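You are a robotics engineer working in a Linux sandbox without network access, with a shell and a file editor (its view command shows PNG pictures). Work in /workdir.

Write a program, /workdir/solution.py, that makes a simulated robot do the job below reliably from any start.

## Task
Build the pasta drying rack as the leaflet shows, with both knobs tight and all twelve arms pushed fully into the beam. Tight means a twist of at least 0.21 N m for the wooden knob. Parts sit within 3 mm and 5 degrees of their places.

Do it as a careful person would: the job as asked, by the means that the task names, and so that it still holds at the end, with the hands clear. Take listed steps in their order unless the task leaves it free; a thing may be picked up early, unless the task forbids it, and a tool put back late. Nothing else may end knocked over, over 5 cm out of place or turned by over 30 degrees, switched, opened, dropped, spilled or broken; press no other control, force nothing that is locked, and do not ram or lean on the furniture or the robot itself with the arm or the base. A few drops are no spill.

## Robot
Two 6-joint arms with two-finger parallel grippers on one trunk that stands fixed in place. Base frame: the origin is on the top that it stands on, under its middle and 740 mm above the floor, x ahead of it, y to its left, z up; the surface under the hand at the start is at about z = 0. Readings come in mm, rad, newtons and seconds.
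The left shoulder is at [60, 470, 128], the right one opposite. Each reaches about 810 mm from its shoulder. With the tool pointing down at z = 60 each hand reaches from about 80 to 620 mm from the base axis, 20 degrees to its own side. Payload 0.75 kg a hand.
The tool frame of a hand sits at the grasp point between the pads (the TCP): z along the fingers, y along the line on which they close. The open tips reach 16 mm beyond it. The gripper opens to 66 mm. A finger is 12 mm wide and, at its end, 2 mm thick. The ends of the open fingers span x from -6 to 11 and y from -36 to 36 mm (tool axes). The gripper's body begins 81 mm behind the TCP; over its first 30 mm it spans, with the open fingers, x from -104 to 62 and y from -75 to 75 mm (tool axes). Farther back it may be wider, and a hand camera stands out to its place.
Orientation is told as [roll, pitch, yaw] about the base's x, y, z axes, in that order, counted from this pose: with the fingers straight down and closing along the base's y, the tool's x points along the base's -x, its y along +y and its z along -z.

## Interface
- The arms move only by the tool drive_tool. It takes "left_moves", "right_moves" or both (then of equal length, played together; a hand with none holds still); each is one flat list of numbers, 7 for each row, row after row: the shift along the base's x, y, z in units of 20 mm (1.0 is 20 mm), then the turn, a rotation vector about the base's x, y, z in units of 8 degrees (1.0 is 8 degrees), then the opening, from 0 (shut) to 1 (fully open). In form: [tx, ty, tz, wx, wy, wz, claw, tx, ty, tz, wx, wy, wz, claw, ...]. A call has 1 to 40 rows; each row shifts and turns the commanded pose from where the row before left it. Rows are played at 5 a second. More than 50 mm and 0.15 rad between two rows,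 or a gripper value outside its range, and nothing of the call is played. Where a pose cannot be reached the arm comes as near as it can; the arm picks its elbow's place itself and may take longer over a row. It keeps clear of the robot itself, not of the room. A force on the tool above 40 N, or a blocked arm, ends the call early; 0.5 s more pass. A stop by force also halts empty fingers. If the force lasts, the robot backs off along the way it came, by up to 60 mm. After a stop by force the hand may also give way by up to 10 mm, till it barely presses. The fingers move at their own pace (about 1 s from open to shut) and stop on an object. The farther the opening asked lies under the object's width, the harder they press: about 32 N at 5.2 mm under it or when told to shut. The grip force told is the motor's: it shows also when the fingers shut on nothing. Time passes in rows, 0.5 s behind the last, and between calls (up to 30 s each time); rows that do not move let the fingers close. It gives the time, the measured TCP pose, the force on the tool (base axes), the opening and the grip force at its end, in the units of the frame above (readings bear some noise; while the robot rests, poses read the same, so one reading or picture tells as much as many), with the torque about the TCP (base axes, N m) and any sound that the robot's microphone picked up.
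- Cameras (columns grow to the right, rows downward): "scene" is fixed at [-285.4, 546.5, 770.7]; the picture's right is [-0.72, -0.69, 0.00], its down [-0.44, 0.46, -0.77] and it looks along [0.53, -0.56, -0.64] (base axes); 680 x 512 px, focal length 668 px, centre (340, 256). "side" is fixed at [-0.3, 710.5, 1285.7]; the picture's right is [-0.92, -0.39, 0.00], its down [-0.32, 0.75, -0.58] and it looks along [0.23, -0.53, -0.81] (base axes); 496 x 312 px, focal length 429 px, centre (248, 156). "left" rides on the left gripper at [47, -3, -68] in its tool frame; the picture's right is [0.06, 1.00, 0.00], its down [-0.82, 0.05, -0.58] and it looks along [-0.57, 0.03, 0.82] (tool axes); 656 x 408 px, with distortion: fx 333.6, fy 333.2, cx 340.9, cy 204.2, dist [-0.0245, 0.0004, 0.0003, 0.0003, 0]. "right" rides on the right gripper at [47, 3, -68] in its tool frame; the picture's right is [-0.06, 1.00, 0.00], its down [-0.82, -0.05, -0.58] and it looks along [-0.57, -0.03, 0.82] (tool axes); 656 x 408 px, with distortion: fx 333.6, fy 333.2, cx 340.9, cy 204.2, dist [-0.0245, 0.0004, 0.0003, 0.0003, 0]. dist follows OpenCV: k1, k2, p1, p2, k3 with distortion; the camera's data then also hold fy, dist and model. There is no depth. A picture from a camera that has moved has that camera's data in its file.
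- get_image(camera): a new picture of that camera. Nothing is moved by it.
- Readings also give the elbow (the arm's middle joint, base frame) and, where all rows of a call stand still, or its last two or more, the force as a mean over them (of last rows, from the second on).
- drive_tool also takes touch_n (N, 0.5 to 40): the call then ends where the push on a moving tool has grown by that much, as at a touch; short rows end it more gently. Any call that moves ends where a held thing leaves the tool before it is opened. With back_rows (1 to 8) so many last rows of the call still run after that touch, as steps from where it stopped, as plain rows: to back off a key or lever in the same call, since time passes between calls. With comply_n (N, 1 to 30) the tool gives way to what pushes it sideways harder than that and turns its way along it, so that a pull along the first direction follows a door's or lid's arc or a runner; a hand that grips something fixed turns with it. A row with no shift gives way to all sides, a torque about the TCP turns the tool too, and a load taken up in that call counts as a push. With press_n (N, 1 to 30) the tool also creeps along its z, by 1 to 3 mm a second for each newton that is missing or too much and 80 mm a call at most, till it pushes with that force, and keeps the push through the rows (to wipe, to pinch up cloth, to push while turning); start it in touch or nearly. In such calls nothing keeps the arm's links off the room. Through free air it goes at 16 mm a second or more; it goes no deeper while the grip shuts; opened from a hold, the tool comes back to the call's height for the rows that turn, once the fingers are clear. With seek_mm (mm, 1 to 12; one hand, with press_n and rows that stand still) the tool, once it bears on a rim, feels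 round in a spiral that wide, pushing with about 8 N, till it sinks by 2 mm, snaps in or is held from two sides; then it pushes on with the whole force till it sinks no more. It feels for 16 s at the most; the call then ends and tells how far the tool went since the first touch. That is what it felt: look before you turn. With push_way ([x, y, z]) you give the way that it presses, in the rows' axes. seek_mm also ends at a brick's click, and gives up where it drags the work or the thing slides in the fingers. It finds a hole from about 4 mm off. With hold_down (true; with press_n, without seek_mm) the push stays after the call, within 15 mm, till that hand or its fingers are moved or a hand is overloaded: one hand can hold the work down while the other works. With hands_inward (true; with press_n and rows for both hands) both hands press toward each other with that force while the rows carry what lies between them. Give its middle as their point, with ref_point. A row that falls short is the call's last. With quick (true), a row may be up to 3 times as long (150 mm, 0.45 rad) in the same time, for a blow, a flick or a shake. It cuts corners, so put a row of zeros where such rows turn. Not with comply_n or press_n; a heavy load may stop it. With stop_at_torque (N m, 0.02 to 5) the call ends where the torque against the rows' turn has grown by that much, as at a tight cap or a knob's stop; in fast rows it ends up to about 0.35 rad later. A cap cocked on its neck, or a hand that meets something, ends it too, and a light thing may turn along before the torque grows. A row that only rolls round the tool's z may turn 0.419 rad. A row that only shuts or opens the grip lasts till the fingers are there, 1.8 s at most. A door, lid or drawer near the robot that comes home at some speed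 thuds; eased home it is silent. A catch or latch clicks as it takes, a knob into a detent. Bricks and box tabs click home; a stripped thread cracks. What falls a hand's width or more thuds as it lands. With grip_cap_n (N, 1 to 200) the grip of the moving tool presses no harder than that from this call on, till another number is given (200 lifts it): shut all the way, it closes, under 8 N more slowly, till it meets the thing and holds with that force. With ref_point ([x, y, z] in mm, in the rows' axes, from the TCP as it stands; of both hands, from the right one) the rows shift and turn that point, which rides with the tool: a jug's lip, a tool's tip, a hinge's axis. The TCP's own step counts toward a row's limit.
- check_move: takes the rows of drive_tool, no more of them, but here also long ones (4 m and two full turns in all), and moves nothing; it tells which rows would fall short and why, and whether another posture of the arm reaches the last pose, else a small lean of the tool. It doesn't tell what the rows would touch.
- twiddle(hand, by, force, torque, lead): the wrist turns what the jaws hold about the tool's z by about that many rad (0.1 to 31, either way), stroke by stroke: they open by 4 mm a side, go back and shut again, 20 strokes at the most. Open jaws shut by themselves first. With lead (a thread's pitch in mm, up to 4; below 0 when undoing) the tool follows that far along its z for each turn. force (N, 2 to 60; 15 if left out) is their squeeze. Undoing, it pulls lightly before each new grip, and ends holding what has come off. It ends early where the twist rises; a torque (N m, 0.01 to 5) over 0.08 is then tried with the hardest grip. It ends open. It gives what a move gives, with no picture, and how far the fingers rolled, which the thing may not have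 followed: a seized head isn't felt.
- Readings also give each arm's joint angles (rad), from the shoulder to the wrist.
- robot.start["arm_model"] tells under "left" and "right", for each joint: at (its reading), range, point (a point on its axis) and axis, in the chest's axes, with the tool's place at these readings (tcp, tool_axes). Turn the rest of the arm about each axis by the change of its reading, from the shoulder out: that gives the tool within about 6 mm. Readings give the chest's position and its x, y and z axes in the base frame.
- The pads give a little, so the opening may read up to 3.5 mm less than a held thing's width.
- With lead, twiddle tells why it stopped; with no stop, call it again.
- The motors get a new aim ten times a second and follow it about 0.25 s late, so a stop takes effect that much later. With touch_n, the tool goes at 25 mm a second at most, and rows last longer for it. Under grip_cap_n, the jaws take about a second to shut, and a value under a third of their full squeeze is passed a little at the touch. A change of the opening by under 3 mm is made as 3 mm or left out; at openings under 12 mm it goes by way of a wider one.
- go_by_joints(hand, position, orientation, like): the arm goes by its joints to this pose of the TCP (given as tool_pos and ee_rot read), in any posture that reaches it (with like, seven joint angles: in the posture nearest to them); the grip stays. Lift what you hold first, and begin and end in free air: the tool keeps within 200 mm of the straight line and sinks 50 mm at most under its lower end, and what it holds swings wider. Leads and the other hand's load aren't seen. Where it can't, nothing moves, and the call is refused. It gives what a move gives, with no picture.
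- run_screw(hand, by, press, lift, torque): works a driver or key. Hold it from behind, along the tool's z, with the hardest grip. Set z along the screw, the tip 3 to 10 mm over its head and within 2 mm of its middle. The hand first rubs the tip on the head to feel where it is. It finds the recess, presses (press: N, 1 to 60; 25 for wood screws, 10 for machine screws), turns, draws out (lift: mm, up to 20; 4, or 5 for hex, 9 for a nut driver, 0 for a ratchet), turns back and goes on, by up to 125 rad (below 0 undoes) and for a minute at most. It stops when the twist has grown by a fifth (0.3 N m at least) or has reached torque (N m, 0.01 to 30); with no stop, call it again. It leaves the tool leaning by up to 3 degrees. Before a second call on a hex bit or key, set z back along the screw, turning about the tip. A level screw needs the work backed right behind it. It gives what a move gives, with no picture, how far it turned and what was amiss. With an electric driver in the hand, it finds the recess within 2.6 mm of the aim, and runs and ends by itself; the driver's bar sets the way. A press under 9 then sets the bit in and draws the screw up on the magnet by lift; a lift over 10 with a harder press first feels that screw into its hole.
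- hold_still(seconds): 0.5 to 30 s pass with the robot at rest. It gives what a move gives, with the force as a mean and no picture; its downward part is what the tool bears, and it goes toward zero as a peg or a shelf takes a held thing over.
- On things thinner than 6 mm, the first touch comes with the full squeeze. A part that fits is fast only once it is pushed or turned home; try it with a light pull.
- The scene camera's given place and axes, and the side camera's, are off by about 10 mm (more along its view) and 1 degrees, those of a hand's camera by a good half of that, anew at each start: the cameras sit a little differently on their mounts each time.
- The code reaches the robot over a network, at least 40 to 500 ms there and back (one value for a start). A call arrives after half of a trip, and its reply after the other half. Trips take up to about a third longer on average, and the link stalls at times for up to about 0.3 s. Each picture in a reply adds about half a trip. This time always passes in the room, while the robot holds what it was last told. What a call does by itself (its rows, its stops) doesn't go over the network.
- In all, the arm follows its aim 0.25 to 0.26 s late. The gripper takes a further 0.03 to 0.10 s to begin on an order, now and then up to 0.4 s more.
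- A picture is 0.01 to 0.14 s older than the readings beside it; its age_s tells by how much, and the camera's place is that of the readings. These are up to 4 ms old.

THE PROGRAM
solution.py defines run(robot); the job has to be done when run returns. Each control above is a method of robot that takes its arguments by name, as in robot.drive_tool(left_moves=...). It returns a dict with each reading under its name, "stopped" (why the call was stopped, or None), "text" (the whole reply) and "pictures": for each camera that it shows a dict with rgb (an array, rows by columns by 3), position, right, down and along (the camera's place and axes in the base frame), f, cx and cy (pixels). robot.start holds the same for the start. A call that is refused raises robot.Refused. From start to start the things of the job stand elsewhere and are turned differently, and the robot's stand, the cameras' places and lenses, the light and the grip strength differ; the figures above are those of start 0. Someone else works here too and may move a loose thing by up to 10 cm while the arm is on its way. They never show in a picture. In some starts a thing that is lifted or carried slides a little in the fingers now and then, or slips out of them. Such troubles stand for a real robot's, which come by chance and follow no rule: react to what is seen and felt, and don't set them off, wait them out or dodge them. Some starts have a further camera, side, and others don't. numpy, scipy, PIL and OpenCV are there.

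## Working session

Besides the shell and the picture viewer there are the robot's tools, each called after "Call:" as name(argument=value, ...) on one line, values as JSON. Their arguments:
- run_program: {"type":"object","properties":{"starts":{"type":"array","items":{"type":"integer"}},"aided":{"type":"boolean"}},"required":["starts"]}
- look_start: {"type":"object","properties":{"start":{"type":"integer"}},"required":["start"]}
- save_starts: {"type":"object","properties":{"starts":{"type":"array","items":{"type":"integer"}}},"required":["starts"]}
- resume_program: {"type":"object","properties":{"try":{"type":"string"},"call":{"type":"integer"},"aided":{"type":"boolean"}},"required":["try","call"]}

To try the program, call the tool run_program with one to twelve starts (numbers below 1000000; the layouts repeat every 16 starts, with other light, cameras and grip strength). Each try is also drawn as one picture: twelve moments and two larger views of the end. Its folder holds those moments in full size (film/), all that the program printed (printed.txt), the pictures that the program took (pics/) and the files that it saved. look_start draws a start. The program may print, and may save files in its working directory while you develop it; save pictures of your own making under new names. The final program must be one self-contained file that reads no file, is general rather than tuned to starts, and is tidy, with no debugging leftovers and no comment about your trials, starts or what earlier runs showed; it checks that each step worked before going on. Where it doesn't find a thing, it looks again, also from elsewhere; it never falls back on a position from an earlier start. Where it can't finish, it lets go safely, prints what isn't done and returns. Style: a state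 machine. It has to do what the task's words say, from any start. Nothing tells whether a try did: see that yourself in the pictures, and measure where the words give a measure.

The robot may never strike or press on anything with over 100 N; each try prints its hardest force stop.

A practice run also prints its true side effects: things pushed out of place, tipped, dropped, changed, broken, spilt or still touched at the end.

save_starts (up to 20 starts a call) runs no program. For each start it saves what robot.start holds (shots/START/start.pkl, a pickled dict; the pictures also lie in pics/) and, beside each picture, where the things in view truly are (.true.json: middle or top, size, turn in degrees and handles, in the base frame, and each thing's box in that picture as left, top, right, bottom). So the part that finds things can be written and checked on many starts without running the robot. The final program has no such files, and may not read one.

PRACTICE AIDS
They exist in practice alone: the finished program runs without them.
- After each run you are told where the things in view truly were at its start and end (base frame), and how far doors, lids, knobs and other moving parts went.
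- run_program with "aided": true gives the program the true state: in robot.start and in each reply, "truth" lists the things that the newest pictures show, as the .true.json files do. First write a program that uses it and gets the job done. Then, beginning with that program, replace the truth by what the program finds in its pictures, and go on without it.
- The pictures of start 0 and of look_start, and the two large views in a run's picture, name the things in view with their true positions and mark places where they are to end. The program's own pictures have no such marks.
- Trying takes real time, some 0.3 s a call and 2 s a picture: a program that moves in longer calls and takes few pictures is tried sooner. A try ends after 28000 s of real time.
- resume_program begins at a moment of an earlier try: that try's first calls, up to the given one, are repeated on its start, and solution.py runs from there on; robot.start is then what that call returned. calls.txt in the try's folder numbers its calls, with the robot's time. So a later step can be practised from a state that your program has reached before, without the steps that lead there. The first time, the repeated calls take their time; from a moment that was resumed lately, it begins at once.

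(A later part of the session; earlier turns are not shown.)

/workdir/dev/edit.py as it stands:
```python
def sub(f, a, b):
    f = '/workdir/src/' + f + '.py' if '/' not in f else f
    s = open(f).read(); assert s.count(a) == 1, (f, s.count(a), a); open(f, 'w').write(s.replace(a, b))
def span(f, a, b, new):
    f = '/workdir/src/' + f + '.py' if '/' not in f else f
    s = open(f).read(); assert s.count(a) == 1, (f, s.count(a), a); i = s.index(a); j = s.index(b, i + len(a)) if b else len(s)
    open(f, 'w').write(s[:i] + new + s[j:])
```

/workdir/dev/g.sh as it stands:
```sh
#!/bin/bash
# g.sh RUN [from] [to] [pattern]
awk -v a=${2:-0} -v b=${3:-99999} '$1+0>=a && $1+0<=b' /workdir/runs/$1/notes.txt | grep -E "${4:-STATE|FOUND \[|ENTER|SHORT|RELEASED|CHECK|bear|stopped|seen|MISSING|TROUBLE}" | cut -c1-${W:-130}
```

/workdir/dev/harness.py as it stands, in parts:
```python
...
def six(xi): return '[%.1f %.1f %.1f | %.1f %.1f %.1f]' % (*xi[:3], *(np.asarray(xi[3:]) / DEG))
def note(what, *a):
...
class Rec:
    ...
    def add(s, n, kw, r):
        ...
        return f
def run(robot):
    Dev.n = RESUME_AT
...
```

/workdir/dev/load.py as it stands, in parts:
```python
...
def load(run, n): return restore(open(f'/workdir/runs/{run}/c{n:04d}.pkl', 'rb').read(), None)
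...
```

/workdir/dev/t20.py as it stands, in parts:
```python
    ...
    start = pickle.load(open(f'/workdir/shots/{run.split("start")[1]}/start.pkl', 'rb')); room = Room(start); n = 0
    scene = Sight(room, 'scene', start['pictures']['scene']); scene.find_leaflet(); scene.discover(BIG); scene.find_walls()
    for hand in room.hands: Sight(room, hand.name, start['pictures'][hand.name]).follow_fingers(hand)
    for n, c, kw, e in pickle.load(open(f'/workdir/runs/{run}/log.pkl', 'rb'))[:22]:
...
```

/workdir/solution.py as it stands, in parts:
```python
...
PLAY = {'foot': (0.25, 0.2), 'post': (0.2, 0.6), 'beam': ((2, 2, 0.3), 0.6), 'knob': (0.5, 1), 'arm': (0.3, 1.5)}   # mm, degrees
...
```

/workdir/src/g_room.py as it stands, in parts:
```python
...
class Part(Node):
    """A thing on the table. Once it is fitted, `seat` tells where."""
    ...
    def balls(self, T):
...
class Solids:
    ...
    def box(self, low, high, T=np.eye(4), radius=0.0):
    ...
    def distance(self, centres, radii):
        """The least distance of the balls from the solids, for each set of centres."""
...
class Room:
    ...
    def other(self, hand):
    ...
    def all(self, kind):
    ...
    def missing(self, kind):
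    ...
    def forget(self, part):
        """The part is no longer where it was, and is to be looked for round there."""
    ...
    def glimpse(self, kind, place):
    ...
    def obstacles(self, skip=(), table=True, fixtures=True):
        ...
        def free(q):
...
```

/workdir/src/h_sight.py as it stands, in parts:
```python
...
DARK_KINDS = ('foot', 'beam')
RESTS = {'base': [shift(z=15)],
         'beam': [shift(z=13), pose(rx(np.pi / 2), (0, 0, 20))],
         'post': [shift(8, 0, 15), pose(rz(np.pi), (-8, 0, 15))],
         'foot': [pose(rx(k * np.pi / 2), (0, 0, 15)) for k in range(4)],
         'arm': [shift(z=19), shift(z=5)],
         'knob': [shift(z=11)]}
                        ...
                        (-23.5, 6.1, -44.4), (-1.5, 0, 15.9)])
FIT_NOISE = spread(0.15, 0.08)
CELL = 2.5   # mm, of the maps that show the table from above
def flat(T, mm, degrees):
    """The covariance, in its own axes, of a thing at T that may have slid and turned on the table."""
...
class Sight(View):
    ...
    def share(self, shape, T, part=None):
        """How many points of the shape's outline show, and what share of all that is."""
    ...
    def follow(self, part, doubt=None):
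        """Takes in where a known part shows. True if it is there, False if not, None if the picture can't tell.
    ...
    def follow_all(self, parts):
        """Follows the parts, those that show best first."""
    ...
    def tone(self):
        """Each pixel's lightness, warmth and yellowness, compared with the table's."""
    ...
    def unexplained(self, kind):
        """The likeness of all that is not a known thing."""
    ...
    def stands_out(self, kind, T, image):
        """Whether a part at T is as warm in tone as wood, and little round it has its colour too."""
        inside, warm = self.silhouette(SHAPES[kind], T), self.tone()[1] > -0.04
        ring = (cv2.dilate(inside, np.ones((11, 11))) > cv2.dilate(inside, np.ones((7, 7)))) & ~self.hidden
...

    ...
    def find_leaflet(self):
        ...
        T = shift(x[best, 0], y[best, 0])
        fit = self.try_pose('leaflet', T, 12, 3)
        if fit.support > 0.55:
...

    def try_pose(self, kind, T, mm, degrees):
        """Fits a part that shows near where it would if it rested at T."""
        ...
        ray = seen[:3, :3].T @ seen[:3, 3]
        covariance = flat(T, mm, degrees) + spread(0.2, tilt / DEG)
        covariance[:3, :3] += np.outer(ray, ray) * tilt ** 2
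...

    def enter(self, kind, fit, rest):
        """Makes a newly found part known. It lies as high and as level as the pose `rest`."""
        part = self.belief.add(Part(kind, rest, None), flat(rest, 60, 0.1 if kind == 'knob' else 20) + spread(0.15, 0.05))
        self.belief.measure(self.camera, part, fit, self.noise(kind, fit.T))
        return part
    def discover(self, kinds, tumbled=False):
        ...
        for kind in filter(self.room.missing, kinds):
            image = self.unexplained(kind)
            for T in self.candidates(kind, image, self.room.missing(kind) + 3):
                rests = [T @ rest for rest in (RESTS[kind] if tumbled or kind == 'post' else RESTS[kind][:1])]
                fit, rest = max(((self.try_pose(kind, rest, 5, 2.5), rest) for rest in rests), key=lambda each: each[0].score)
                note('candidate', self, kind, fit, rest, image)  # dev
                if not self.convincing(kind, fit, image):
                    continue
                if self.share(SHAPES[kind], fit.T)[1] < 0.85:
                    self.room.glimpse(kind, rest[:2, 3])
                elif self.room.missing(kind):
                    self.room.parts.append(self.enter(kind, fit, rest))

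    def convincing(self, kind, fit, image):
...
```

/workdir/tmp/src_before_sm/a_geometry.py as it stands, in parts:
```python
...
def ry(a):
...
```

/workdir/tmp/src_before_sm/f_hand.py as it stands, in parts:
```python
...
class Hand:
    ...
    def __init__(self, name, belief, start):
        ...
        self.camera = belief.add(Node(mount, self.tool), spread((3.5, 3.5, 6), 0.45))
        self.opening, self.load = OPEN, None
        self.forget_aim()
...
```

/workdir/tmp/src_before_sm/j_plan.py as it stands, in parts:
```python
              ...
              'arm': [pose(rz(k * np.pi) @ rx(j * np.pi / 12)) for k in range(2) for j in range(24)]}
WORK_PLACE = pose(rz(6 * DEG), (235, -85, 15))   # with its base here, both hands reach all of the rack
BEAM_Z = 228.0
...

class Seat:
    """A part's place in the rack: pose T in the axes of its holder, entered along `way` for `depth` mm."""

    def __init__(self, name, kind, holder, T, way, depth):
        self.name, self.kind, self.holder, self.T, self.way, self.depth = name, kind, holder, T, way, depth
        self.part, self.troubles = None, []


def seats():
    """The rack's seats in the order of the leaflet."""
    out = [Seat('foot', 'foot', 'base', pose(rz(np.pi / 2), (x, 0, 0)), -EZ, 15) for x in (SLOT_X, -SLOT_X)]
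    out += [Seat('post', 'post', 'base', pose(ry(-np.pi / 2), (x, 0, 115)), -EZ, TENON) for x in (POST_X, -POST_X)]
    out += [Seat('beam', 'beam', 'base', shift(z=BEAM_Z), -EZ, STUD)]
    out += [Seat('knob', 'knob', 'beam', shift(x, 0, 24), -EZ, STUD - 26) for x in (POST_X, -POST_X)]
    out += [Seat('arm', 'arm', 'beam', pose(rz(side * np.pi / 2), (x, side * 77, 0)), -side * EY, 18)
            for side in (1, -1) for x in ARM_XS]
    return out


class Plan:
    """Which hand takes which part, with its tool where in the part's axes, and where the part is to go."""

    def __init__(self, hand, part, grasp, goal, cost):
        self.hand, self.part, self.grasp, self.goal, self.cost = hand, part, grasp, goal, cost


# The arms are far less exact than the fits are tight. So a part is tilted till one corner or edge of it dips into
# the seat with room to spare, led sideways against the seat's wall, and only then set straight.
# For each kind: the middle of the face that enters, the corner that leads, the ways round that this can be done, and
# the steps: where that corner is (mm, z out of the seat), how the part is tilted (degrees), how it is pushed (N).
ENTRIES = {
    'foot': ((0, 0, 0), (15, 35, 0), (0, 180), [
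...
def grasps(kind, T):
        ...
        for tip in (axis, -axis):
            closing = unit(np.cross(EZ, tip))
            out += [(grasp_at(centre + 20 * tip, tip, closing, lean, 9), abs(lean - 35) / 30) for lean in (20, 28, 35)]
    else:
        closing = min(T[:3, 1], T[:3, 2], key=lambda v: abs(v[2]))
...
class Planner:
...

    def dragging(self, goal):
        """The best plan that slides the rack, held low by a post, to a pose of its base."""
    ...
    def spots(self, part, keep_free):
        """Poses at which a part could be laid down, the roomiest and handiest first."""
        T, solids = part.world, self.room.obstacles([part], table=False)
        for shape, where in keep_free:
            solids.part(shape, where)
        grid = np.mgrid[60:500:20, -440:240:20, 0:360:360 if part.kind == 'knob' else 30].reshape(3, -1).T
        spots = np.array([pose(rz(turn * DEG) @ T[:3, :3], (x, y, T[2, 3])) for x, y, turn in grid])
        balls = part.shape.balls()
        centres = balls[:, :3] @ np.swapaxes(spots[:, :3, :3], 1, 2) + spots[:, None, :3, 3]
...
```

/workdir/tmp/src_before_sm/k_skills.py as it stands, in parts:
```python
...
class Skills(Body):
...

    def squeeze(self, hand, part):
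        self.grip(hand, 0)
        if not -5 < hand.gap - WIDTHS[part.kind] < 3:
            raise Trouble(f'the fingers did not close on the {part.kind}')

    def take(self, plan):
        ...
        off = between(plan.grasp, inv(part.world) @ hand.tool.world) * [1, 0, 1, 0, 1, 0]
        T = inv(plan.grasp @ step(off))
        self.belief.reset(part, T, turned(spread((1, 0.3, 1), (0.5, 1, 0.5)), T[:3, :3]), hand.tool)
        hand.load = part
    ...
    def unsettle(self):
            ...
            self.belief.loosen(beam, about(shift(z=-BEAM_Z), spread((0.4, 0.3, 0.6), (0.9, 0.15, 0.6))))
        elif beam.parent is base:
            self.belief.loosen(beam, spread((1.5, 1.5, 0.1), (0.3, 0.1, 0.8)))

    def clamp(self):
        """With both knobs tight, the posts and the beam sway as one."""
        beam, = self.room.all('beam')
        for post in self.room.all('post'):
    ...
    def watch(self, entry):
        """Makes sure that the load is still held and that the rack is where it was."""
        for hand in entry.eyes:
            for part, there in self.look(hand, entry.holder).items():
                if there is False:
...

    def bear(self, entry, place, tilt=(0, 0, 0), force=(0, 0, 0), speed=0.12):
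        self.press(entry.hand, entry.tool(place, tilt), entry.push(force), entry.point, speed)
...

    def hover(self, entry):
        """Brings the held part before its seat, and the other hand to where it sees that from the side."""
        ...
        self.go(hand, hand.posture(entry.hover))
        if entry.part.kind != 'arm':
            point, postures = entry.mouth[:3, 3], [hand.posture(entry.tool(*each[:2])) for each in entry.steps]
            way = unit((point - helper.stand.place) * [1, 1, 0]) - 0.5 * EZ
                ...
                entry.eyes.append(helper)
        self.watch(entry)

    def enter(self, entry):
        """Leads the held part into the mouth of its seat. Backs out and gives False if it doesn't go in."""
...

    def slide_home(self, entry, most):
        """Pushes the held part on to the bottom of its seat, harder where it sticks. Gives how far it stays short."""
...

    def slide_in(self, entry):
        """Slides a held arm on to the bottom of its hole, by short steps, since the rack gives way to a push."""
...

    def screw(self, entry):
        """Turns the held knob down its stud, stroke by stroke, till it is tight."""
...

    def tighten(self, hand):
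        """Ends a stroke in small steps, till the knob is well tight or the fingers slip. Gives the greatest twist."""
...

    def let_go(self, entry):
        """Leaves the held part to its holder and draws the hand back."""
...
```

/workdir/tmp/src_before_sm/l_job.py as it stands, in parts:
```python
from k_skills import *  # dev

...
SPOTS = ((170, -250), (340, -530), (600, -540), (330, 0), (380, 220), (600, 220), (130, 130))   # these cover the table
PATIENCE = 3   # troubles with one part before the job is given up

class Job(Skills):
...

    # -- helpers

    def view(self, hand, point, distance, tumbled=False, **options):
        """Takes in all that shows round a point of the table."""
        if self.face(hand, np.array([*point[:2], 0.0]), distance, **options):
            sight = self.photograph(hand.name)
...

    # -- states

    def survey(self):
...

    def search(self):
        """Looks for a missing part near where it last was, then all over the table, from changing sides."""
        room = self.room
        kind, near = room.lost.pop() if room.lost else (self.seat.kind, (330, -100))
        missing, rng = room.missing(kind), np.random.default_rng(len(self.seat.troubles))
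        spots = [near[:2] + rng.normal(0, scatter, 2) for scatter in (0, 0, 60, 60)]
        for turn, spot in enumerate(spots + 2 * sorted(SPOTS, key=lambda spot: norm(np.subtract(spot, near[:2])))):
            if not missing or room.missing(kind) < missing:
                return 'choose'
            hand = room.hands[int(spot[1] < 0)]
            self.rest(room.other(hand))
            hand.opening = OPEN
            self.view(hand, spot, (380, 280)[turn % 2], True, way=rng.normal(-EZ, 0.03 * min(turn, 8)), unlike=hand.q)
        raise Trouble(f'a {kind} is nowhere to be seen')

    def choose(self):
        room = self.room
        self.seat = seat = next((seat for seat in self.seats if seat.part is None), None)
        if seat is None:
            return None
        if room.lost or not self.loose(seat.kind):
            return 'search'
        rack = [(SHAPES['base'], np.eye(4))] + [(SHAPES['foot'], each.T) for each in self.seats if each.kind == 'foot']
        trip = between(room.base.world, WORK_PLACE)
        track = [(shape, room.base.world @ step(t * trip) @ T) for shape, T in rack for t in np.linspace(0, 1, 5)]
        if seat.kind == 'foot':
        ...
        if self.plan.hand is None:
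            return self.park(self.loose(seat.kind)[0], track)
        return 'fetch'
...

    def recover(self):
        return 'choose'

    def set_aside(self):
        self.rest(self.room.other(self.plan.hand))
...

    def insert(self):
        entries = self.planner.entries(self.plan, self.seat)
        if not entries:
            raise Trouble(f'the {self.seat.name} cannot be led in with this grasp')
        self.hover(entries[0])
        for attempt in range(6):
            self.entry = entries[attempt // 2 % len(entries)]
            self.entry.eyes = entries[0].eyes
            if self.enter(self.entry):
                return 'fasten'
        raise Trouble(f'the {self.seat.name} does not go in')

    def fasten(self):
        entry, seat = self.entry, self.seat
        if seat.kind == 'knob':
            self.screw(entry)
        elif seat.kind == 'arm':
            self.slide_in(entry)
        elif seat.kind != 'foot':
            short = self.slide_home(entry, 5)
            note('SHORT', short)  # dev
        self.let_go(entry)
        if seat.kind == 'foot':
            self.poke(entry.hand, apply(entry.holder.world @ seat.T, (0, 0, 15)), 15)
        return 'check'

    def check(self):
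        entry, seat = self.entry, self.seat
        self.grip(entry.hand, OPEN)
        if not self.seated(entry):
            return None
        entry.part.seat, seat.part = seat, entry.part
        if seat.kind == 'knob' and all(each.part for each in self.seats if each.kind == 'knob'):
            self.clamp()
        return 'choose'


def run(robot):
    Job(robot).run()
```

```bash
cd /workdir; python3 - <<'EOF'
import sys; sys.path.insert(0,'dev')
from edit import *
sub('h_sight', "self.tone()[1] > -0.04", "self.tone()[1] > (-0.2 if kind in DARK_KINDS else -0.04)")
sub('h_sight', '''                if self.share(SHAPES[kind], fit.T)[1] < 0.85:
                    self.room.glimpse(kind, rest[:2, 3])
                elif self.room.missing(kind):
                    self.room.parts.append(self.enter(kind, fit, rest))
''', '''                share = self.share(SHAPES[kind], fit.T)[1]
                if share > 0.85 and self.room.missing(kind):
                    self.room.parts.append(self.enter(kind, fit, rest))
                elif share > 0.4:
                    self.room.glimpse(kind, rest[:2, 3])
''')
sub('f_hand', "self.opening, self.load = OPEN, None", "self.opening, self.load, self.origin = OPEN, None, None")
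# ---- plan
span('j_plan', "class Seat:", "class Plan:", '''class Seat:
    """A part's place in the rack: pose T in the axes of its holder, entered along `way` for `depth` mm."""

    def __init__(self, kind, holder, T, way, depth):
        self.kind, self.holder, self.T, self.way, self.depth = kind, holder, T, way, depth
        self.part, self.hand, self.tight, self.done = None, None, False, False
        self.troubles, self.mends = [], 0

    @property
    def rest(self):
        """How the part lies once it is let go. An arm droops by the play of its hole."""
        return self.T @ shift(-66) @ pose(ry(3.5 * DEG)) @ shift(66) if self.kind == 'arm' else self.T

    @property
    def face(self):
        """The middle of the face that enters, in the part's axes."""
        return shift(*ENTRIES[self.kind][0])


def seats():
    """The rack's seats in the order of the leaflet."""
    out = [Seat('foot', 'base', pose(rz(np.pi / 2), (x, 0, 0)), -EZ, 15) for x in (SLOT_X, -SLOT_X)]
    out += [Seat('post', 'base', pose(ry(-np.pi / 2), (x, 0, 115)), -EZ, TENON) for x in (POST_X, -POST_X)]
    out += [Seat('beam', 'base', shift(z=BEAM_Z), -EZ, STUD)]
    out += [Seat('knob', 'beam', shift(x, 0, 24), -EZ, STUD - 26) for x in (POST_X, -POST_X)]
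    out += [Seat('arm', 'beam', pose(rz(side * np.pi / 2), (x, side * 77, 0)), -side * EY, 18)
            for side in (1, -1) for x in ARM_XS]
    return out


''')
sub('j_plan', "    def dragging(self, goal):", '''    def poking(self, seat):
        """The best plan that pushes a part on in its seat: with the fingertips from above, or an arm with their backs."""
        T = self.holder(seat) @ seat.rest
        point = apply(T, BACKS[seat.kind])
        if seat.kind == 'arm':
            turns = [frame(-EZ, np.cross(T[:3, 0], EZ)) @ ry(-lean * DEG) for lean in (21, 16, 26)]
        else:
            turns = [rz(heading(self.room.base.world) + k * np.pi / 2) @ ry(np.pi + lean * DEG)
                     for lean in (0, 15, -15, 30, -30) for k in range(4)]
        tools = np.array([pose(R, point) @ shift(*-FINGER_SPOTS[seat.kind == 'arm']) for R in turns])
        solids, plans = self.room.obstacles([seat.part, self.room.all(seat.holder)[0]], table=False), []
        for hand in self.room.hands:
            cost = (self.strain(hand, tools, shift(z=60) @ tools, solids, 14) + 0.03 * np.arange(len(tools))
                    + travel(hand.posture(tools), hand.q) / 400)
            plans.append(Plan(hand, seat.part, inv(T) @ tools[cost.argmin()], seat.T, cost.min()))
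        return min(plans, key=lambda plan: plan.cost)

    def dragging(self, goal):''')
sub('j_plan', "WORK_PLACE = ", "BACKS = {'foot': (0, 0, 15), 'post': (100, 0, 0), 'beam': (0, 0, 13), 'arm': (75, 0, 0)}   # where parts are pushed home\nFINGER_SPOTS = np.array([3.5, 0, 16]), np.array([-4.3, 0, 8])   # between the fingers' tips, and between their backs\nWORK_PLACE = ")
sub('j_plan', '''            solids.part(shape, where)
''', '''            solids.part(shape, where)
        for where in self.room.trays:
            solids.box((-55, -25, -19), (55, 25, 0), where)
''')
# ---- skills
span('k_skills', "PLAY = ", "TIGHT = ", '''PLAY = {'foot': spread(0.25, 0.2), 'post': spread(0.2, 0.6), 'beam': spread((2, 2, 0.3), 0.6), 'knob': spread(0.5, 1),
        'arm': spread(0.3, (0.3, 0.4, 1.8))}   # of a part in its seat, at the face that has entered
''')
sub('k_skills', '''    def squeeze(self, hand, part):
        self.grip(hand, 0)
        if not -5 < hand.gap - WIDTHS[part.kind] < 3:
            raise Trouble(f'the fingers did not close on the {part.kind}')
''', '''    def holds(self, hand, part):
        return -5 < hand.gap - WIDTHS[part.kind] < 3

    def squeeze(self, hand, part):
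        self.grip(hand, 0)
        if not self.holds(hand, part):
            raise Trouble(f'the fingers did not close on the {part.kind}')

    def draw_back(self, hand):
        """Takes the fingers off whatever they are near."""
        if self.room.obstacles(fixtures=False).distance(*hand.balls(hand.q[None], hand.gap)) < 12:
            self.grip(hand, min(hand.gap + 14, OPEN) if hand.opening == 0 else hand.opening)
            self.glide(hand, hand.tool.world @ shift(z=-45), 0.25)
''')
sub('k_skills', '''        T = inv(plan.grasp @ step(off))
''', '''        T, hand.origin = inv(plan.grasp @ step(off)), part.world
''')
sub('k_skills', '''        elif beam.parent is base:
            self.belief.loosen(beam, spread((1.5, 1.5, 0.1), (0.3, 0.1, 0.8)))
''', '''        elif beam.parent is base:
            self.belief.loosen(beam, spread((1.5, 1.5, 0.1), (0.3, 0.1, 0.8)))
        for arm in self.room.all('arm'):
            if arm.parent is beam:
                self.belief.loosen(arm, about(shift(-66), spread((0.2, 0.01, 0.01), (0.01, 0.05, 0.7))))
''')
span('k_skills', "        for hand in entry.eyes:\n            for part, there", "    def bear(", '''        views = [self.look(hand, entry.holder) for hand in entry.eyes]
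        note('  seen', six(entry.offset()))  # dev
        for part in (entry.part, entry.holder):
            seen = [view.get(part) for view in views]
            if False in seen and True not in seen:
                raise Trouble(f'the {part.kind} is not where it should be')
        if not self.holds(entry.hand, entry.part):
            raise Trouble(f'the {entry.part.kind} has slipped from the fingers')

''')
span('k_skills', "        if entry.part.kind != 'arm':\n            point, postures", "        self.watch(entry)\n\n    def enter", '''        postures = [hand.posture(entry.tool(*each[:2])) for each in entry.steps]
        if entry.part.kind != 'arm' and self.face_sidelong(helper, entry.mouth[:3, 3], beside=postures):
            entry.eyes.append(helper)
''')
sub('k_skills', "    def hover(self, entry):", '''    def face_sidelong(self, hand, point, swerve=0.0, **options):
        way = rz(swerve) @ unit((point - hand.stand.place) * [1, 1, 0]) - 0.5 * EZ
        hand.opening = OPEN
        return self.face(hand, point, 160, way=way, **options)

    def hover(self, entry):''')
span('k_skills', "    def screw(self, entry):", "    def tighten(self, hand):", '''    def screw(self, hand, seat, free):
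        """Turns a gripped knob down its stud, stroke by stroke, till it is tight. It runs free for `free` rad."""
        borne = []
        for _ in range(14):
            self.ease(hand, force=-3 * EZ)
            quick = min(free, STROKE - hand.q[5])
            if quick > 0:
                self.roll(hand, quick)
                free -= quick
            borne.append(self.tighten(hand))
            note('TWIST', np.array(borne))  # dev
            if max(borne) > TIGHT * (1.3 if np.sum(np.array(borne) > 0.8 * TIGHT) < 3 else 1.03):
                seat.tight = True
                return
            self.ease(hand, force=-EZ)
            self.grip(hand, WIDTHS['knob'] + 16)
            self.belief.reset(seat.part, seat.T @ shift(z=free / 5), spread((0.7, 0.7, 3), 1), self.room.all('beam')[0])
            hand.load = None
            self.roll(hand, -STROKE - hand.q[5])
            self.regrip(hand, seat)
        raise Trouble('the knob does not get tight')

    def regrip(self, hand, seat):
        beam, = self.room.all('beam')
        self.unsettle()
        self.look(hand, beam)
        self.settle(hand, pose(frame(-EZ, hand.tool.world[:3, 1]), apply(beam.world @ seat.T, 9 * EZ)), 1.2, tries=3)
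        self.squeeze(hand, seat.part)

    def screw_on(self, hand, seat):
        """Takes up a knob that is only part way down its stud, and tightens it."""
        posture = hand.posture(pose(ry(np.pi), seat.part.place + 36 * EZ))
        posture[5], hand.opening = -STROKE, WIDTHS['knob'] + 16
        self.go(hand, posture)
        self.regrip(hand, seat)
        self.screw(hand, seat, 0)
        self.let_go(hand, seat)

''')
span('k_skills', "    def let_go(self, entry):", None, '''    def let_go(self, hand, seat):
        """Leaves a part to its holder and draws the hand back."""
        self.ease(hand)
        self.grip(hand, WIDTHS[seat.kind] + 14)
        self.expect(seat)
        hand.load = None
        self.glide(hand, hand.tool.world @ shift(z=-24 if seat.kind == 'knob' else -40))

    def expect(self, seat, short=0.0, doubt=0.0):
        """Takes a part to be about so many mm short of the bottom of its seat."""
        way = np.concatenate([seat.T[:3, :3].T @ seat.way, np.zeros(3)])
        covariance = PLAY[seat.kind] + doubt ** 2 * (np.outer(way, way) + spread(0.1, 0.05 if seat.kind == 'arm' else 0.4))
        self.belief.reset(seat.part, shift(*-short * seat.way) @ seat.rest, about(seat.face, covariance),
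                          self.room.all(seat.holder)[0])

    def gauge(self, seat):
        """How many mm the cameras show a part to be short of the bottom of its seat, or None if it isn't there."""
        part, holder = seat.part, self.room.all(seat.holder)[0]
        for turn, swerve in enumerate((0, 0.5, -0.5, 0.2)):
            self.expect(seat, turn // 2 * 0.4 * seat.depth, 4)
            if seat.kind == 'arm':
                hand, hand.opening = seat.hand, OPEN
                self.face(hand, part.place, 190, way=ry(swerve) @ -EZ)
            else:
                hand = seat.hand if turn % 2 else self.room.other(seat.hand)
                if turn:
                    self.rest(self.room.other(hand))
                self.face_sidelong(hand, (part.world @ seat.face)[:3, 3] + 15 * EZ, swerve)
            self.unsettle()
            seen = self.look(hand, holder).get(part)
            off = between(seat.rest @ seat.face, part.T @ seat.face)
            way = seat.T[:3, :3].T @ seat.way
            doubt = np.sqrt(way @ self.belief.predict(holder, part)[1][:3, :3] @ way)
            note('CHECK', part.kind, seen, six(off), 'short %.1f +- %.1f' % (-off[:3] @ way, doubt))  # dev
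            if seen and doubt < 1.2:
                return -off[:3] @ way + 50 * max(norm(np.cross(way, off[3:])) - 2 * DEG, 0) * (seat.kind != 'arm')
        return None

    def poke(self, plan, seat):
        """Pushes a part on to the bottom of its seat: from above, or gently from the side."""
        hand, holder, sideways = plan.hand, self.room.all(seat.holder)[0], seat.kind == 'arm'
        way = holder.world[:3, :3] @ seat.way
        back = 8 + max((seat.rest[:3, 3] - seat.part.T[:3, 3]) @ seat.way, 0) if sideways else 22

        def tool(behind, above=0):
            return shift(*(above * EZ - behind * way)) @ holder.world @ seat.rest @ plan.grasp

        clear = 25 if sideways else 20 + STUD * (seat.kind == 'post')
        self.go(hand, hand.posture(tool(back, clear)))
        self.look(hand, holder)
        self.grip(hand, 3 if sideways else 14)
        self.settle(hand, tool(back, 0 if sideways else clear - 20), 1.5, tries=3)
        self.press(hand, tool(-4 if sideways else 0), (1.5 if sideways else 12) * way, FINGER_SPOTS[sideways], 0.08)
        self.press(hand, tool(back), speed=0.05 if sideways else 0.2)
        self.glide(hand, tool(back, clear))
''')
# ---- job
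span('l_job', "PATIENCE = ", "    # -- helpers", '''PATIENCE = 8   # troubles with one part before the job is given up


class Job(Skills):
    """The state machine. Each state is a method that gives the name of the next one."""

    def __init__(self, robot):
        super().__init__(robot)
        self.planner, self.seats, self.rng = Planner(self.room), seats(), np.random.default_rng(0)
        self.state, self.seat, self.plan, self.entry, self.inspected = 'survey', self.seats[0], None, None, False

    def run(self):
        while self.state is not None:
            note('checkpoint', self)  # dev
            note('STATE', self.state, self.seat.kind, self.seats.index(self.seat))  # dev
            try:
                self.state = getattr(self, self.state)()
            except Trouble as trouble:
                note('TROUBLE', trouble)  # dev
                self.seat.troubles.append(str(trouble))
                self.state = 'recover' if len(self.seat.troubles) < PATIENCE else 'finish'

''')
sub('l_job', '''        """Takes in all that shows round a point of the table."""
''', '''        """Takes in all that shows round a point of the table."""
''')
sub('l_job', "    # -- states\n", '''    def free(self, hand):
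        """Empties a hand without dropping anything, and takes it off what it touches."""
        part = hand.load
        if part is not None:
            self.grip(hand, 0)
        if part is None:
            self.draw_back(hand)
        elif part.seat is not None:
            self.let_go(hand, part.seat)
        elif self.holds(hand, part):
            holder = self.room.all(self.seat.holder)[0].world
            entering = part.kind == 'arm' and norm(part.place - (holder @ self.seat.T)[:3, 3]) < 50
            self.glide(hand, shift(*(holder[:3, :3] @ self.seat.way * -25 if entering else 35 * EZ)) @ hand.tool.world, 0.2)
            self.lay_down(hand, hand.origin)
        else:
            self.room.forget(part)
            hand.load = None
            self.draw_back(hand)

    def find_rack(self, hand):
        """Makes sure of where the rack stands, however it may have been pushed."""
        base = self.room.base
        for _ in range(4):
            hand.opening = OPEN
            self.face(hand, base.place, 330, way=self.rng.normal((0, -0.6 * hand.side, -1), 0.2))
            sight = self.photograph(hand.name)
            if sight.follow(base, (base, flat(base.T, 8, 4))) or sight.follow(base, (base, flat(base.T, 40, 10))):
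                self.unsettle()
                sight.follow_all([part for part in self.room.parts if part is not base])
                return
        raise Trouble('the base of the rack is nowhere to be seen')

    def push_home(self):
        plan = self.planner.poking(self.seat)
        if not np.isfinite(plan.cost):
            raise Trouble(f'no hand can push the {self.seat.kind} home')
        if plan.hand is not self.seat.hand:
            self.rest(self.seat.hand)
        self.poke(plan, self.seat)

    # -- states
''')
sub('l_job', '''        scene.find_walls()
        note('FOUND\'''', '''        scene.find_walls()
        room.trays = [arm.world for arm in room.all('arm')]
        note('FOUND\'''')
span('l_job', "    def search(self):", "        rack = [", '''    def search(self):
        """Looks for a missing part at the next place that promises it."""
        _, spot = self.room.hints.pop()
        hand = self.room.hands[int(spot[1] < self.rng.uniform(-150, 50))]
        self.rest(self.room.other(hand))
        hand.opening = OPEN
        self.view(hand, spot, self.rng.uniform(260, 400), True, way=self.rng.normal(-EZ, 0.15), unlike=hand.q)
        return 'choose'

    def choose(self):
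        """Decides what to do next for the first seat that isn't done."""
        room = self.room
        if all(seat.done for seat in self.seats):
            return 'finish' if self.inspected else 'inspect'
        self.seat = seat = next(seat for seat in self.seats if not seat.done)
        room.hints = [(kind, spot) for kind, spot in room.hints if room.missing(kind)]
        if room.hints:
            return 'search'
        if seat.part is not None:
            return 'check'
        for kind in ('base', 'beam', seat.kind):
            if room.missing(kind) and (kind != seat.kind or not self.loose(kind) or len(seat.troubles) == 2):
                room.hints += [(kind, spot) for spot in SPOTS]
                raise Trouble(f'a part is nowhere to be seen: {kind}')
''')
sub('l_job', "return self.park(self.loose(seat.kind)[0], track)", "return self.park(self.rng.choice(self.loose(seat.kind)), track)")
sub('l_job', '''    def recover(self):
        return 'choose'

''', '')
span('l_job', "    def insert(self):", "def run(robot):", '''    def insert(self):
        seat, entries = self.seat, self.planner.entries(self.plan, self.seat)
        if not entries:
            raise Trouble(f'the {seat.kind} cannot be led in with this grasp')
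        self.hover(entries[0])
        for attempt in range(6):
            self.entry = entries[attempt // 2 % len(entries)]
            self.entry.eyes = entries[0].eyes
            if self.enter(self.entry):
                seat.part, seat.hand, seat.mends, self.plan.part.seat = self.plan.part, self.plan.hand, 0, seat
                return 'fasten'
        raise Trouble(f'the {seat.kind} does not go in')

    def fasten(self):
        entry, seat, self.inspected = self.entry, self.seat, False
        if seat.kind == 'knob':
            self.bear(entry, (*entry.offset()[:2], -4), force=(0, 0, -2))
            self.screw(seat.hand, seat, FREE_RUN)
        elif seat.kind == 'arm':
            self.slide_in(entry)
        elif seat.kind != 'foot':
            self.slide_home(entry)
        self.let_go(seat.hand, seat)
        if seat.kind == 'foot':
            self.push_home()
        return 'check'

    def check(self):
        seat, short = self.seat, self.gauge(self.seat)
        if short is None:
            self.room.forget(seat.part)
            seat.part, seat.tight = None, False
            raise Trouble(f'the {seat.kind} is not in its seat')
        if short > min(1.0 + 0.4 * seat.mends, 2.2) + 0.8 * (seat.kind != 'arm') or (seat.kind == 'knob' and not seat.tight):
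            return 'mend'
        seat.done = True
        self.expect(seat)
        if seat.kind == 'knob' and all(each.done for each in self.seats if each.kind == 'knob'):
            self.clamp()
        return 'choose'

    def mend(self):
        seat, self.inspected = self.seat, False
        seat.mends += 1
        if seat.mends % 4 == 0:
            raise Trouble(f'the {seat.kind} does not go home')
        self.rest(self.room.other(seat.hand))
        if seat.kind == 'knob':
            self.screw_on(seat.hand, seat)
        else:
            self.push_home()
        return 'check'

    def inspect(self):
        """Has every arm checked once more, since work on one may have shaken another."""
        for seat in self.seats:
            seat.done = seat.kind != 'arm'
        self.inspected = True
        return 'choose'

    def recover(self):
        hands = sorted(self.room.hands, key=lambda hand: hand.load is not None)
        for hand in hands:
            self.free(hand)
            self.rest(hand)
        if not self.room.missing('base'):
            self.find_rack(self.room.hands[1 - len(self.seat.troubles) // 2 % 2])
        return 'choose'

    def finish(self):
        """Leaves the hands empty and clear, and tells what isn't done."""
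        for hand in sorted(self.room.hands, key=lambda hand: hand.load is not None) * 2:
            try:
                self.free(hand)
                self.rest(hand)
            except Trouble as trouble:
                print(f'The {hand.name} hand is not clear yet: {trouble}.')
        undone = [seat.kind for seat in self.seats if not seat.done]
        if undone:
            counts = ', '.join(f'{undone.count(kind)} x {kind}' for kind in dict.fromkeys(undone))
            print(f'Given up, since {self.seat.troubles[-1]}. Not fitted: {counts}.')
        else:
            print('The rack is built.')


''')
span('k_skills', "    def slide_home(self, entry, most):", "    def slide_in(", '''    def slide_home(self, entry):
        """Pushes the held part on to the bottom of its seat, harder where it sticks."""
        force, offset = 1.0, entry.offset()
        while force <= 5:
            self.bear(entry, (*offset[:2], max(offset[2] - 4, -entry.depth - 1)), force=(0, 0, -force), speed=0.15)
            before, offset = offset, entry.offset()
            if offset[2] < -entry.depth - 4 or norm(offset[:2]) > 5:
                break
            if before[2] - offset[2] < 1.5:
                force += 4
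        note('SHORT', entry.offset()[2] + entry.depth)  # dev

''')
sub('k_skills', '''                hand, hand.opening = seat.hand, OPEN
                self.face(hand, part.place, 190, way=ry(swerve) @ -EZ)
''', '''                hand = seat.hand
                self.rest(self.room.other(hand))
                hand.opening = OPEN
                self.face(hand, part.place, 190, way=ry(swerve) @ -EZ)
''')
EOF
cat > dev/m.py <<'EOF'
def main(robot, job):
    job = job or Job(robot)
    try: job.run()
    finally: print([(i, t[:50]) for i, s in enumerate(job.seats) for t in s.troubles[:2]], 'mends', sum(s.mends for s in job.seats))
EOF
cat > dev/e24.py <<'EOF'
def main(robot, job):
    room = job.room; room.hints, room.glimpses = [], []
    for h in room.hands: h.origin = None
    job.rng, job.inspected = np.random.default_rng(0), False
    for s in job.seats:
        s.done = s.part is not None; s.tight = True; s.troubles = []; s.mends = 0; s.hand = room.hands[0]
        if s.kind == 'arm' and s.part: job.expect(s)
    job.seat = job.seats[10]; job.state = 'mend'; job.run()
EOF
python3 dev/build.py dev/e24.py runs/027_start14/c0755.pkl; cd dev; python3 - <<'EOF'
from load import *
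w=np.array([0,-1.,0]); lean=21*DEG
print(frame(np.sin(lean) * w - np.cos(lean) * EZ, np.cross(EZ, w)))
print(frame(-EZ, np.cross(-w, EZ)) @ ry(-lean))
EOF
timeout 300 python3 dry.py 14 027_start14; grep -E "STATE|TROUBLE|Error" ../tmp/dry/notes.txt | cut -c1-100 | head -30
```

```text
2366 lines
[[-0.    1.    0.  ]
 [ 0.93  0.   -0.36]
 [-0.36  0.   -0.93]]
[[ 0.    1.    0.  ]
 [ 0.93  0.   -0.36]
 [-0.36  0.   -0.93]]
Given up, since the arm cannot be led in with this grasp. Not fitted: 7 x arm.
calls 1218 real 26 s, cpu 30 s
755 STATE mend arm 10
764 STATE check arm 10
773 TROUBLE the arm is not in its seat
773 STATE recover arm 10
776 STATE choose arm 10
776 STATE search arm 12
779 STATE choose arm 12
779 STATE search arm 12
781 STATE choose arm 12
781 STATE fetch arm 12
798 STATE insert arm 12
871 TROUBLE the arm does not go in
871 STATE recover arm 12
885 STATE choose arm 12
885 STATE fetch arm 12
898 STATE insert arm 12
922 STATE fasten arm 12
927 STATE check arm 12
935 TROUBLE the arm is not in its seat
935 STATE recover arm 12
938 STATE choose arm 12
938 STATE search arm 12
940 STATE choose arm 12
940 STATE search arm 12
942 STATE choose arm 12
942 STATE set_aside arm 12
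960 STATE choose arm 12
960 STATE fetch arm 12
969 STATE insert arm 12
993 STATE fasten arm 12
```

Call:
resume_program(try="027_start14", call=755)

```text
start 14: the program ran to its end; ended at 1322 s after 39 calls; force stops 0; side effects: none; picture: runs/035_start14/film.png
truly, at the start (base frame, mm): rack base middle [316.0, -107.0, 15.0], turned 100.0 degrees; cross foot middle [282.0, 63.0, 15.0], turned -5.0 degrees; rack post middle [367.0, -6.0, 15.0], turned -91.0 degrees; cross foot middle [331.0, -337.0, 15.0], turned -3.0 degrees; rack post middle [379.0, -258.0, 15.0], turned -90.0 degrees; rack beam middle [301.0, 151.0, 13.0], turned 90.0 degrees; drying arm middle [262.0, 286.0, 19.0], turned -92.0 degrees; drying arm middle [302.0, 284.0, 19.0], turned -92.0 degrees; drying arm middle [342.0, 283.0, 19.0], turned -92.0 degrees; drying arm middle [382.0, 281.0, 19.0], turned -92.0 degrees; drying arm middle [422.0, 279.0, 19.0], turned -92.0 degrees; drying arm middle [462.0, 278.0, 19.0], turned -92.0 degrees; drying arm middle [253.0, -504.0, 19.0], turned -100.0 degrees; drying arm middle [292.0, -511.0, 19.0], turned -100.0 degrees; drying arm middle [332.0, -518.0, 19.0], turned -100.0 degrees; drying arm middle [371.0, -524.0, 19.0], turned -100.0 degrees
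truly, at the end (base frame, mm): rack base middle [238.0, -76.0, 15.0], turned 96.0 degrees; cross foot middle [134.0, -87.0, 15.0], turned -84.0 degrees; rack post middle [193.0, -81.0, 139.0], turned -84.0 degrees; cross foot middle [342.0, -64.0, 15.0], turned -84.0 degrees; rack post middle [283.0, -71.0, 139.0], turned 6.0 degrees; rack beam middle [238.0, -76.0, 243.0], turned -84.0 degrees; drying arm middle [262.0, 286.0, 19.0], turned -92.0 degrees; drying arm middle [297.0, 7.0, 239.0], turned 97.0 degrees; drying arm middle [253.0, 4.0, 239.0], turned 96.0 degrees; drying arm middle [209.0, -2.0, 239.0], turned 95.0 degrees; drying arm middle [116.0, -11.0, 239.0], turned 96.0 degrees; drying arm middle [162.0, -7.0, 239.0], turned 96.0 degrees; drying arm middle [253.0, -504.0, 19.0], turned -100.0 degrees; drying arm middle [292.0, -511.0, 19.0], turned -100.0 degrees; drying arm middle [332.0, -518.0, 19.0], turned -100.0 degrees; drying arm middle [371.0, -524.0, 19.0], turned -100.0 degrees
Given up, since no hand can take the arm. Not fitted: 7 x arm.
calls 794 real 110 s, cpu 17 s
```

```bash
cd /workdir; W=110 dev/g.sh 035_start14 0 9999 "STATE (search|mend|set_|recover|inspect|finish)|TROUBLE|CHECK|ENTER|heard|stopped"
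```

```text
755 STATE mend arm 10
764 CHECK arm True [1.1 -0.4 -0.1 | -0.0 0.2 -0.5] short 1.1 +- 0.6
764 TROUBLE no hand can take the arm
764 STATE recover arm 12
767 TROUBLE no hand can take the arm
767 STATE recover arm 12
770 TROUBLE a part is nowhere to be seen: arm
770 STATE recover arm 12
773 STATE search arm 12
775 STATE search arm 12
777 STATE search arm 12
779 STATE search arm 12
781 TROUBLE no hand can take the arm
781 STATE recover arm 12
784 TROUBLE no hand can take the arm
784 STATE recover arm 12
787 TROUBLE no hand can take the arm
787 STATE recover arm 12
790 TROUBLE no hand can take the arm
790 STATE recover arm 12
793 TROUBLE no hand can take the arm
793 STATE finish arm 12
```

```bash
cd /workdir/dev; cat > t21.py <<'EOF'
from load import *
job = load(sys.argv[1], int(sys.argv[2])); room = job.room; pl = job.planner; seat = next(s for s in job.seats if not s.done)
print(seat.kind, (pl.holder(seat) @ seat.T)[:3, 3], room.leaflet.place, room.back_wall, room.right_wall)
for part in job.loose(seat.kind)[::int(sys.argv[3]) if len(sys.argv) > 3 else 1]:
    choices, own = grasps(part.kind, part.world)
    for hand in room.hands:
        t = pl.taking(hand, part, part.world, choices)
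        if leeway(hand.posture(part.world @ choices)).max() < -.3: continue
        print(part.place.round(), hand.name, 'take', t, 'fit', pl.fitting(hand, part, seat, choices)[0])
        if not np.isfinite(t).any():
            for z in (0, -STANDOFF):
                q = hand.posture(part.world @ choices @ shift(z=z)); print(np.c_[q, room.obstacles([part], table=False).distance(*hand.balls(q, WIDTHS[part.kind] + 18))])
EOF
python3 t21.py 035_start14 784 3
```

```text
arm [345.52  15.92 243.15] [545.22 -84.9    0.  ] 747.0495019011646 -616.0
[ 259. -502.   19.] right take [ inf  inf  inf 0.51 0.52 0.54] fit [inf inf inf inf inf inf]
[ 338. -516.   19.] right take [ inf  inf  inf 0.66 0.49 0.52] fit [inf inf inf inf inf inf]
[259. 288.   5.] left take [inf inf inf inf inf inf] fit [0.4  0.34 0.32 0.4  0.34 0.32]
[[ -0.6   -0.04   2.48  -0.54   0.58   1.48  11.82]
 [ -0.5   -0.03   2.53  -0.85   0.58   1.85   0.6 ]
 [ -0.41  -0.01   2.57  -1.09   0.64   2.15 -10.03]
 [ -0.87   0.13   2.25   0.28   1.04  -2.55  28.9 ]
 [ -0.92   0.21   2.18   0.34   1.16  -2.63  30.26]
 [ -0.96   0.29   2.12   0.38   1.27  -2.68  29.97]]
[[-0.51 -0.26  2.42 -0.4   0.86  1.37 53.43]
 [-0.36 -0.27  2.49 -0.62  0.85  1.67 43.32]
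 [-0.23 -0.24  2.54 -0.8   0.89  1.94 33.95]
 [-0.92  0.03  2.1   0.24  1.29 -2.52 60.92]
 [-0.98  0.14  2.01  0.29  1.4  -2.6  45.81]
 [-1.03  0.24  1.94  0.33  1.5  -2.65 15.08]]
```

```bash
cd /workdir; python3 - <<'EOF'
import sys; sys.path.insert(0,'dev')
from edit import *
sub('h_sight', "'arm': [shift(z=19), shift(z=5)],", "'arm': [shift(z=19), shift(z=5)],")
sub('h_sight', "FIT_NOISE = ", "PROPPED = spread((0, 0, 7), (0, 5, 0))   # how a stray arm may lie, on or against something\nFIT_NOISE = ")
sub('h_sight', "fit = self.try_pose('leaflet', T, 12, 3)", "fit = self.try_pose('leaflet', T, flat(T, 12, 3))")
sub('h_sight', "def try_pose(self, kind, T, mm, degrees):", "def try_pose(self, kind, T, freedom):")
sub('h_sight', "covariance = flat(T, mm, degrees) + spread(0.2, tilt / DEG)", "covariance = freedom + spread(0.2, tilt / DEG)")
sub('h_sight', '''    def enter(self, kind, fit, rest):
        """Makes a newly found part known. It lies as high and as level as the pose `rest`."""
        part = self.belief.add(Part(kind, rest, None), flat(rest, 60, 0.1 if kind == 'knob' else 20) + spread(0.15, 0.05))
''', '''    def enter(self, kind, fit, rest, freedom=0.0):
        """Makes a newly found part known. But for the given freedom, it lies as high and as level as the pose `rest`."""
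        covariance = flat(rest, 60, 0.1 if kind == 'knob' else 20) + spread(0.15, 0.05) + freedom
        part = self.belief.add(Part(kind, rest, None), covariance)
''')
sub('h_sight', "            image = self.unexplained(kind)\n", "            image, freedom = self.unexplained(kind), PROPPED * (tumbled and kind == 'arm')\n")
sub('h_sight', "                fit, rest = max(((self.try_pose(kind, rest, 5, 2.5), rest) for rest in rests), key=lambda each: each[0].score)\n",
 "                fit, rest = max(((self.try_pose(kind, rest, flat(rest, 5, 2.5) + freedom), rest) for rest in rests),\n                                key=lambda each: each[0].score)\n")
sub('h_sight', "self.room.parts.append(self.enter(kind, fit, rest))", "self.room.parts.append(self.enter(kind, fit, rest, freedom))")
sub('j_plan', '''            closing = unit(np.cross(EZ, tip))
            out += [(grasp_at(centre + 20 * tip, tip, closing, lean, 9), abs(lean - 35) / 30) for lean in (20, 28, 35)]
''', '''            closing, point = unit(np.cross(EZ, tip)), np.maximum(centre + 20 * tip, (-np.inf, -np.inf, 5))
            out += [(grasp_at(point, tip, closing, lean, 9 if point[2] > 13 else 13), abs(lean - 35) / 30) for lean in (20, 28, 35)]
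''')
sub('j_plan', "        T, solids = part.world, self.room.obstacles([part], table=False)\n", "        T, solids = RESTS['arm'][1] if part.kind == 'arm' else part.world, self.room.obstacles([part], table=False)\n")
EOF
sed -i 's/job.seat = job.seats\[10\]; job.state = .mend.; //' dev/e24.py; sed -i 's/    job.run()/    job.state = "choose"; job.run()/' dev/e24.py; tail -2 dev/e24.py; python3 dev/build.py dev/e24.py runs/027_start14/c0755.pkl
```

```text
        if s.kind == 'arm' and s.part: job.expect(s)
    job.state = "choose"; job.run()
2369 lines
```

Call:
resume_program(try="027_start14", call=755)

```text
start 14: the program ran to its end; ended at 1503 s after 146 calls; force stops 0; side effects: none; picture: runs/036_start14/film.png
truly, at the start (base frame, mm): rack base middle [316.0, -107.0, 15.0], turned 100.0 degrees; cross foot middle [282.0, 63.0, 15.0], turned -5.0 degrees; rack post middle [367.0, -6.0, 15.0], turned -91.0 degrees; cross foot middle [331.0, -337.0, 15.0], turned -3.0 degrees; rack post middle [379.0, -258.0, 15.0], turned -90.0 degrees; rack beam middle [301.0, 151.0, 13.0], turned 90.0 degrees; drying arm middle [262.0, 286.0, 19.0], turned -92.0 degrees; drying arm middle [302.0, 284.0, 19.0], turned -92.0 degrees; drying arm middle [342.0, 283.0, 19.0], turned -92.0 degrees; drying arm middle [382.0, 281.0, 19.0], turned -92.0 degrees; drying arm middle [422.0, 279.0, 19.0], turned -92.0 degrees; drying arm middle [462.0, 278.0, 19.0], turned -92.0 degrees; drying arm middle [253.0, -504.0, 19.0], turned -100.0 degrees; drying arm middle [292.0, -511.0, 19.0], turned -100.0 degrees; drying arm middle [332.0, -518.0, 19.0], turned -100.0 degrees; drying arm middle [371.0, -524.0, 19.0], turned -100.0 degrees
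truly, at the end (base frame, mm): rack base middle [238.0, -75.0, 15.0], turned 96.0 degrees; cross foot middle [134.0, -87.0, 15.0], turned -84.0 degrees; rack post middle [193.0, -80.0, 139.0], turned -84.0 degrees; cross foot middle [342.0, -64.0, 15.0], turned -84.0 degrees; rack post middle [283.0, -70.0, 139.0], turned 6.0 degrees; rack beam middle [238.0, -75.0, 243.0], turned -84.0 degrees; drying arm middle [348.0, 14.0, 239.0], turned 94.0 degrees; drying arm middle [298.0, 8.0, 239.0], turned 97.0 degrees; drying arm middle [253.0, 6.0, 238.0], turned 95.0 degrees; drying arm middle [209.0, 0.0, 239.0], turned 95.0 degrees; drying arm middle [116.0, -10.0, 239.0], turned 96.0 degrees; drying arm middle [162.0, -5.0, 239.0], turned 96.0 degrees; drying arm middle [253.0, -504.0, 19.0], turned -100.0 degrees; drying arm middle [292.0, -511.0, 19.0], turned -100.0 degrees; drying arm middle [332.0, -518.0, 19.0], turned -100.0 degrees; drying arm middle [371.0, -524.0, 19.0], turned -100.0 degrees
Given up, since the arm does not go home. Not fitted: 5 x arm.
calls 901 real 371 s, cpu 25 s
```

```bash
cd /workdir; W=110 dev/g.sh 036_start14 0 9999 "STATE (search|mend|set_|recover|inspect|finish)|TROUBLE|CHECK|ENTER|heard|stopped"
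```

```text
755 TROUBLE no hand can take the arm
755 STATE recover arm 12
758 TROUBLE no hand can take the arm
758 STATE recover arm 12
761 TROUBLE a part is nowhere to be seen: arm
761 STATE recover arm 12
764 STATE search arm 12
766 STATE search arm 12
768 STATE search arm 12
770 STATE search arm 12
792 ENTER arm [0.9 0.6 -1.7 | -1.3 1.1 0.1]
805 CHECK arm True [0.4 0.3 -0.2 | -0.0 0.2 -1.4] short 0.4 +- 0.6
825 ENTER arm [1.2 -1.7 -2.7 | -0.0 2.2 -0.2]
836 CHECK arm True [0.2 0.2 -0.0 | -0.0 0.1 -2.6] short 0.2 +- 0.9
854 ENTER arm [1.7 0.0 -6.8 | -0.6 0.4 -0.7]
861 CHECK arm True [6.1 0.2 -0.0 | -0.0 -0.0 -2.1] short 6.1 +- 0.8
861 STATE mend arm 14
861 TROUBLE no hand can push the arm home
861 STATE recover arm 14
866 CHECK arm True [6.4 0.1 -0.0 | -0.0 -0.0 -2.2] short 6.4 +- 0.8
866 STATE mend arm 14
866 TROUBLE no hand can push the arm home
866 STATE recover arm 14
872 CHECK arm True [6.6 0.0 -0.0 | -0.0 -0.0 -2.3] short 6.6 +- 0.8
872 STATE mend arm 14
872 TROUBLE no hand can push the arm home
872 STATE recover arm 14
878 CHECK arm True [6.5 0.0 0.0 | -0.0 -0.0 -2.4] short 6.5 +- 0.8
878 STATE mend arm 14
878 TROUBLE the arm does not go home
878 STATE recover arm 14
883 CHECK arm True [6.3 0.1 -0.0 | -0.0 -0.0 -2.2] short 6.3 +- 0.8
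883 STATE mend arm 14
883 TROUBLE no hand can push the arm home
883 STATE recover arm 14
888 CHECK arm True [3.3 0.1 -0.0 | -0.0 -0.0 -2.5] short 3.3 +- 0.8
888 STATE mend arm 14
888 TROUBLE no hand can push the arm home
888 STATE recover arm 14
894 CHECK arm True [6.4 0.0 -0.0 | -0.0 -0.0 -2.3] short 6.4 +- 0.8
894 STATE mend arm 14
894 TROUBLE no hand can push the arm home
894 STATE recover arm 14
900 CHECK arm True [6.1 0.1 -0.0 | -0.0 -0.0 -2.3] short 6.1 +- 0.8
900 STATE mend arm 14
900 TROUBLE the arm does not go home
900 STATE finish arm 14
```

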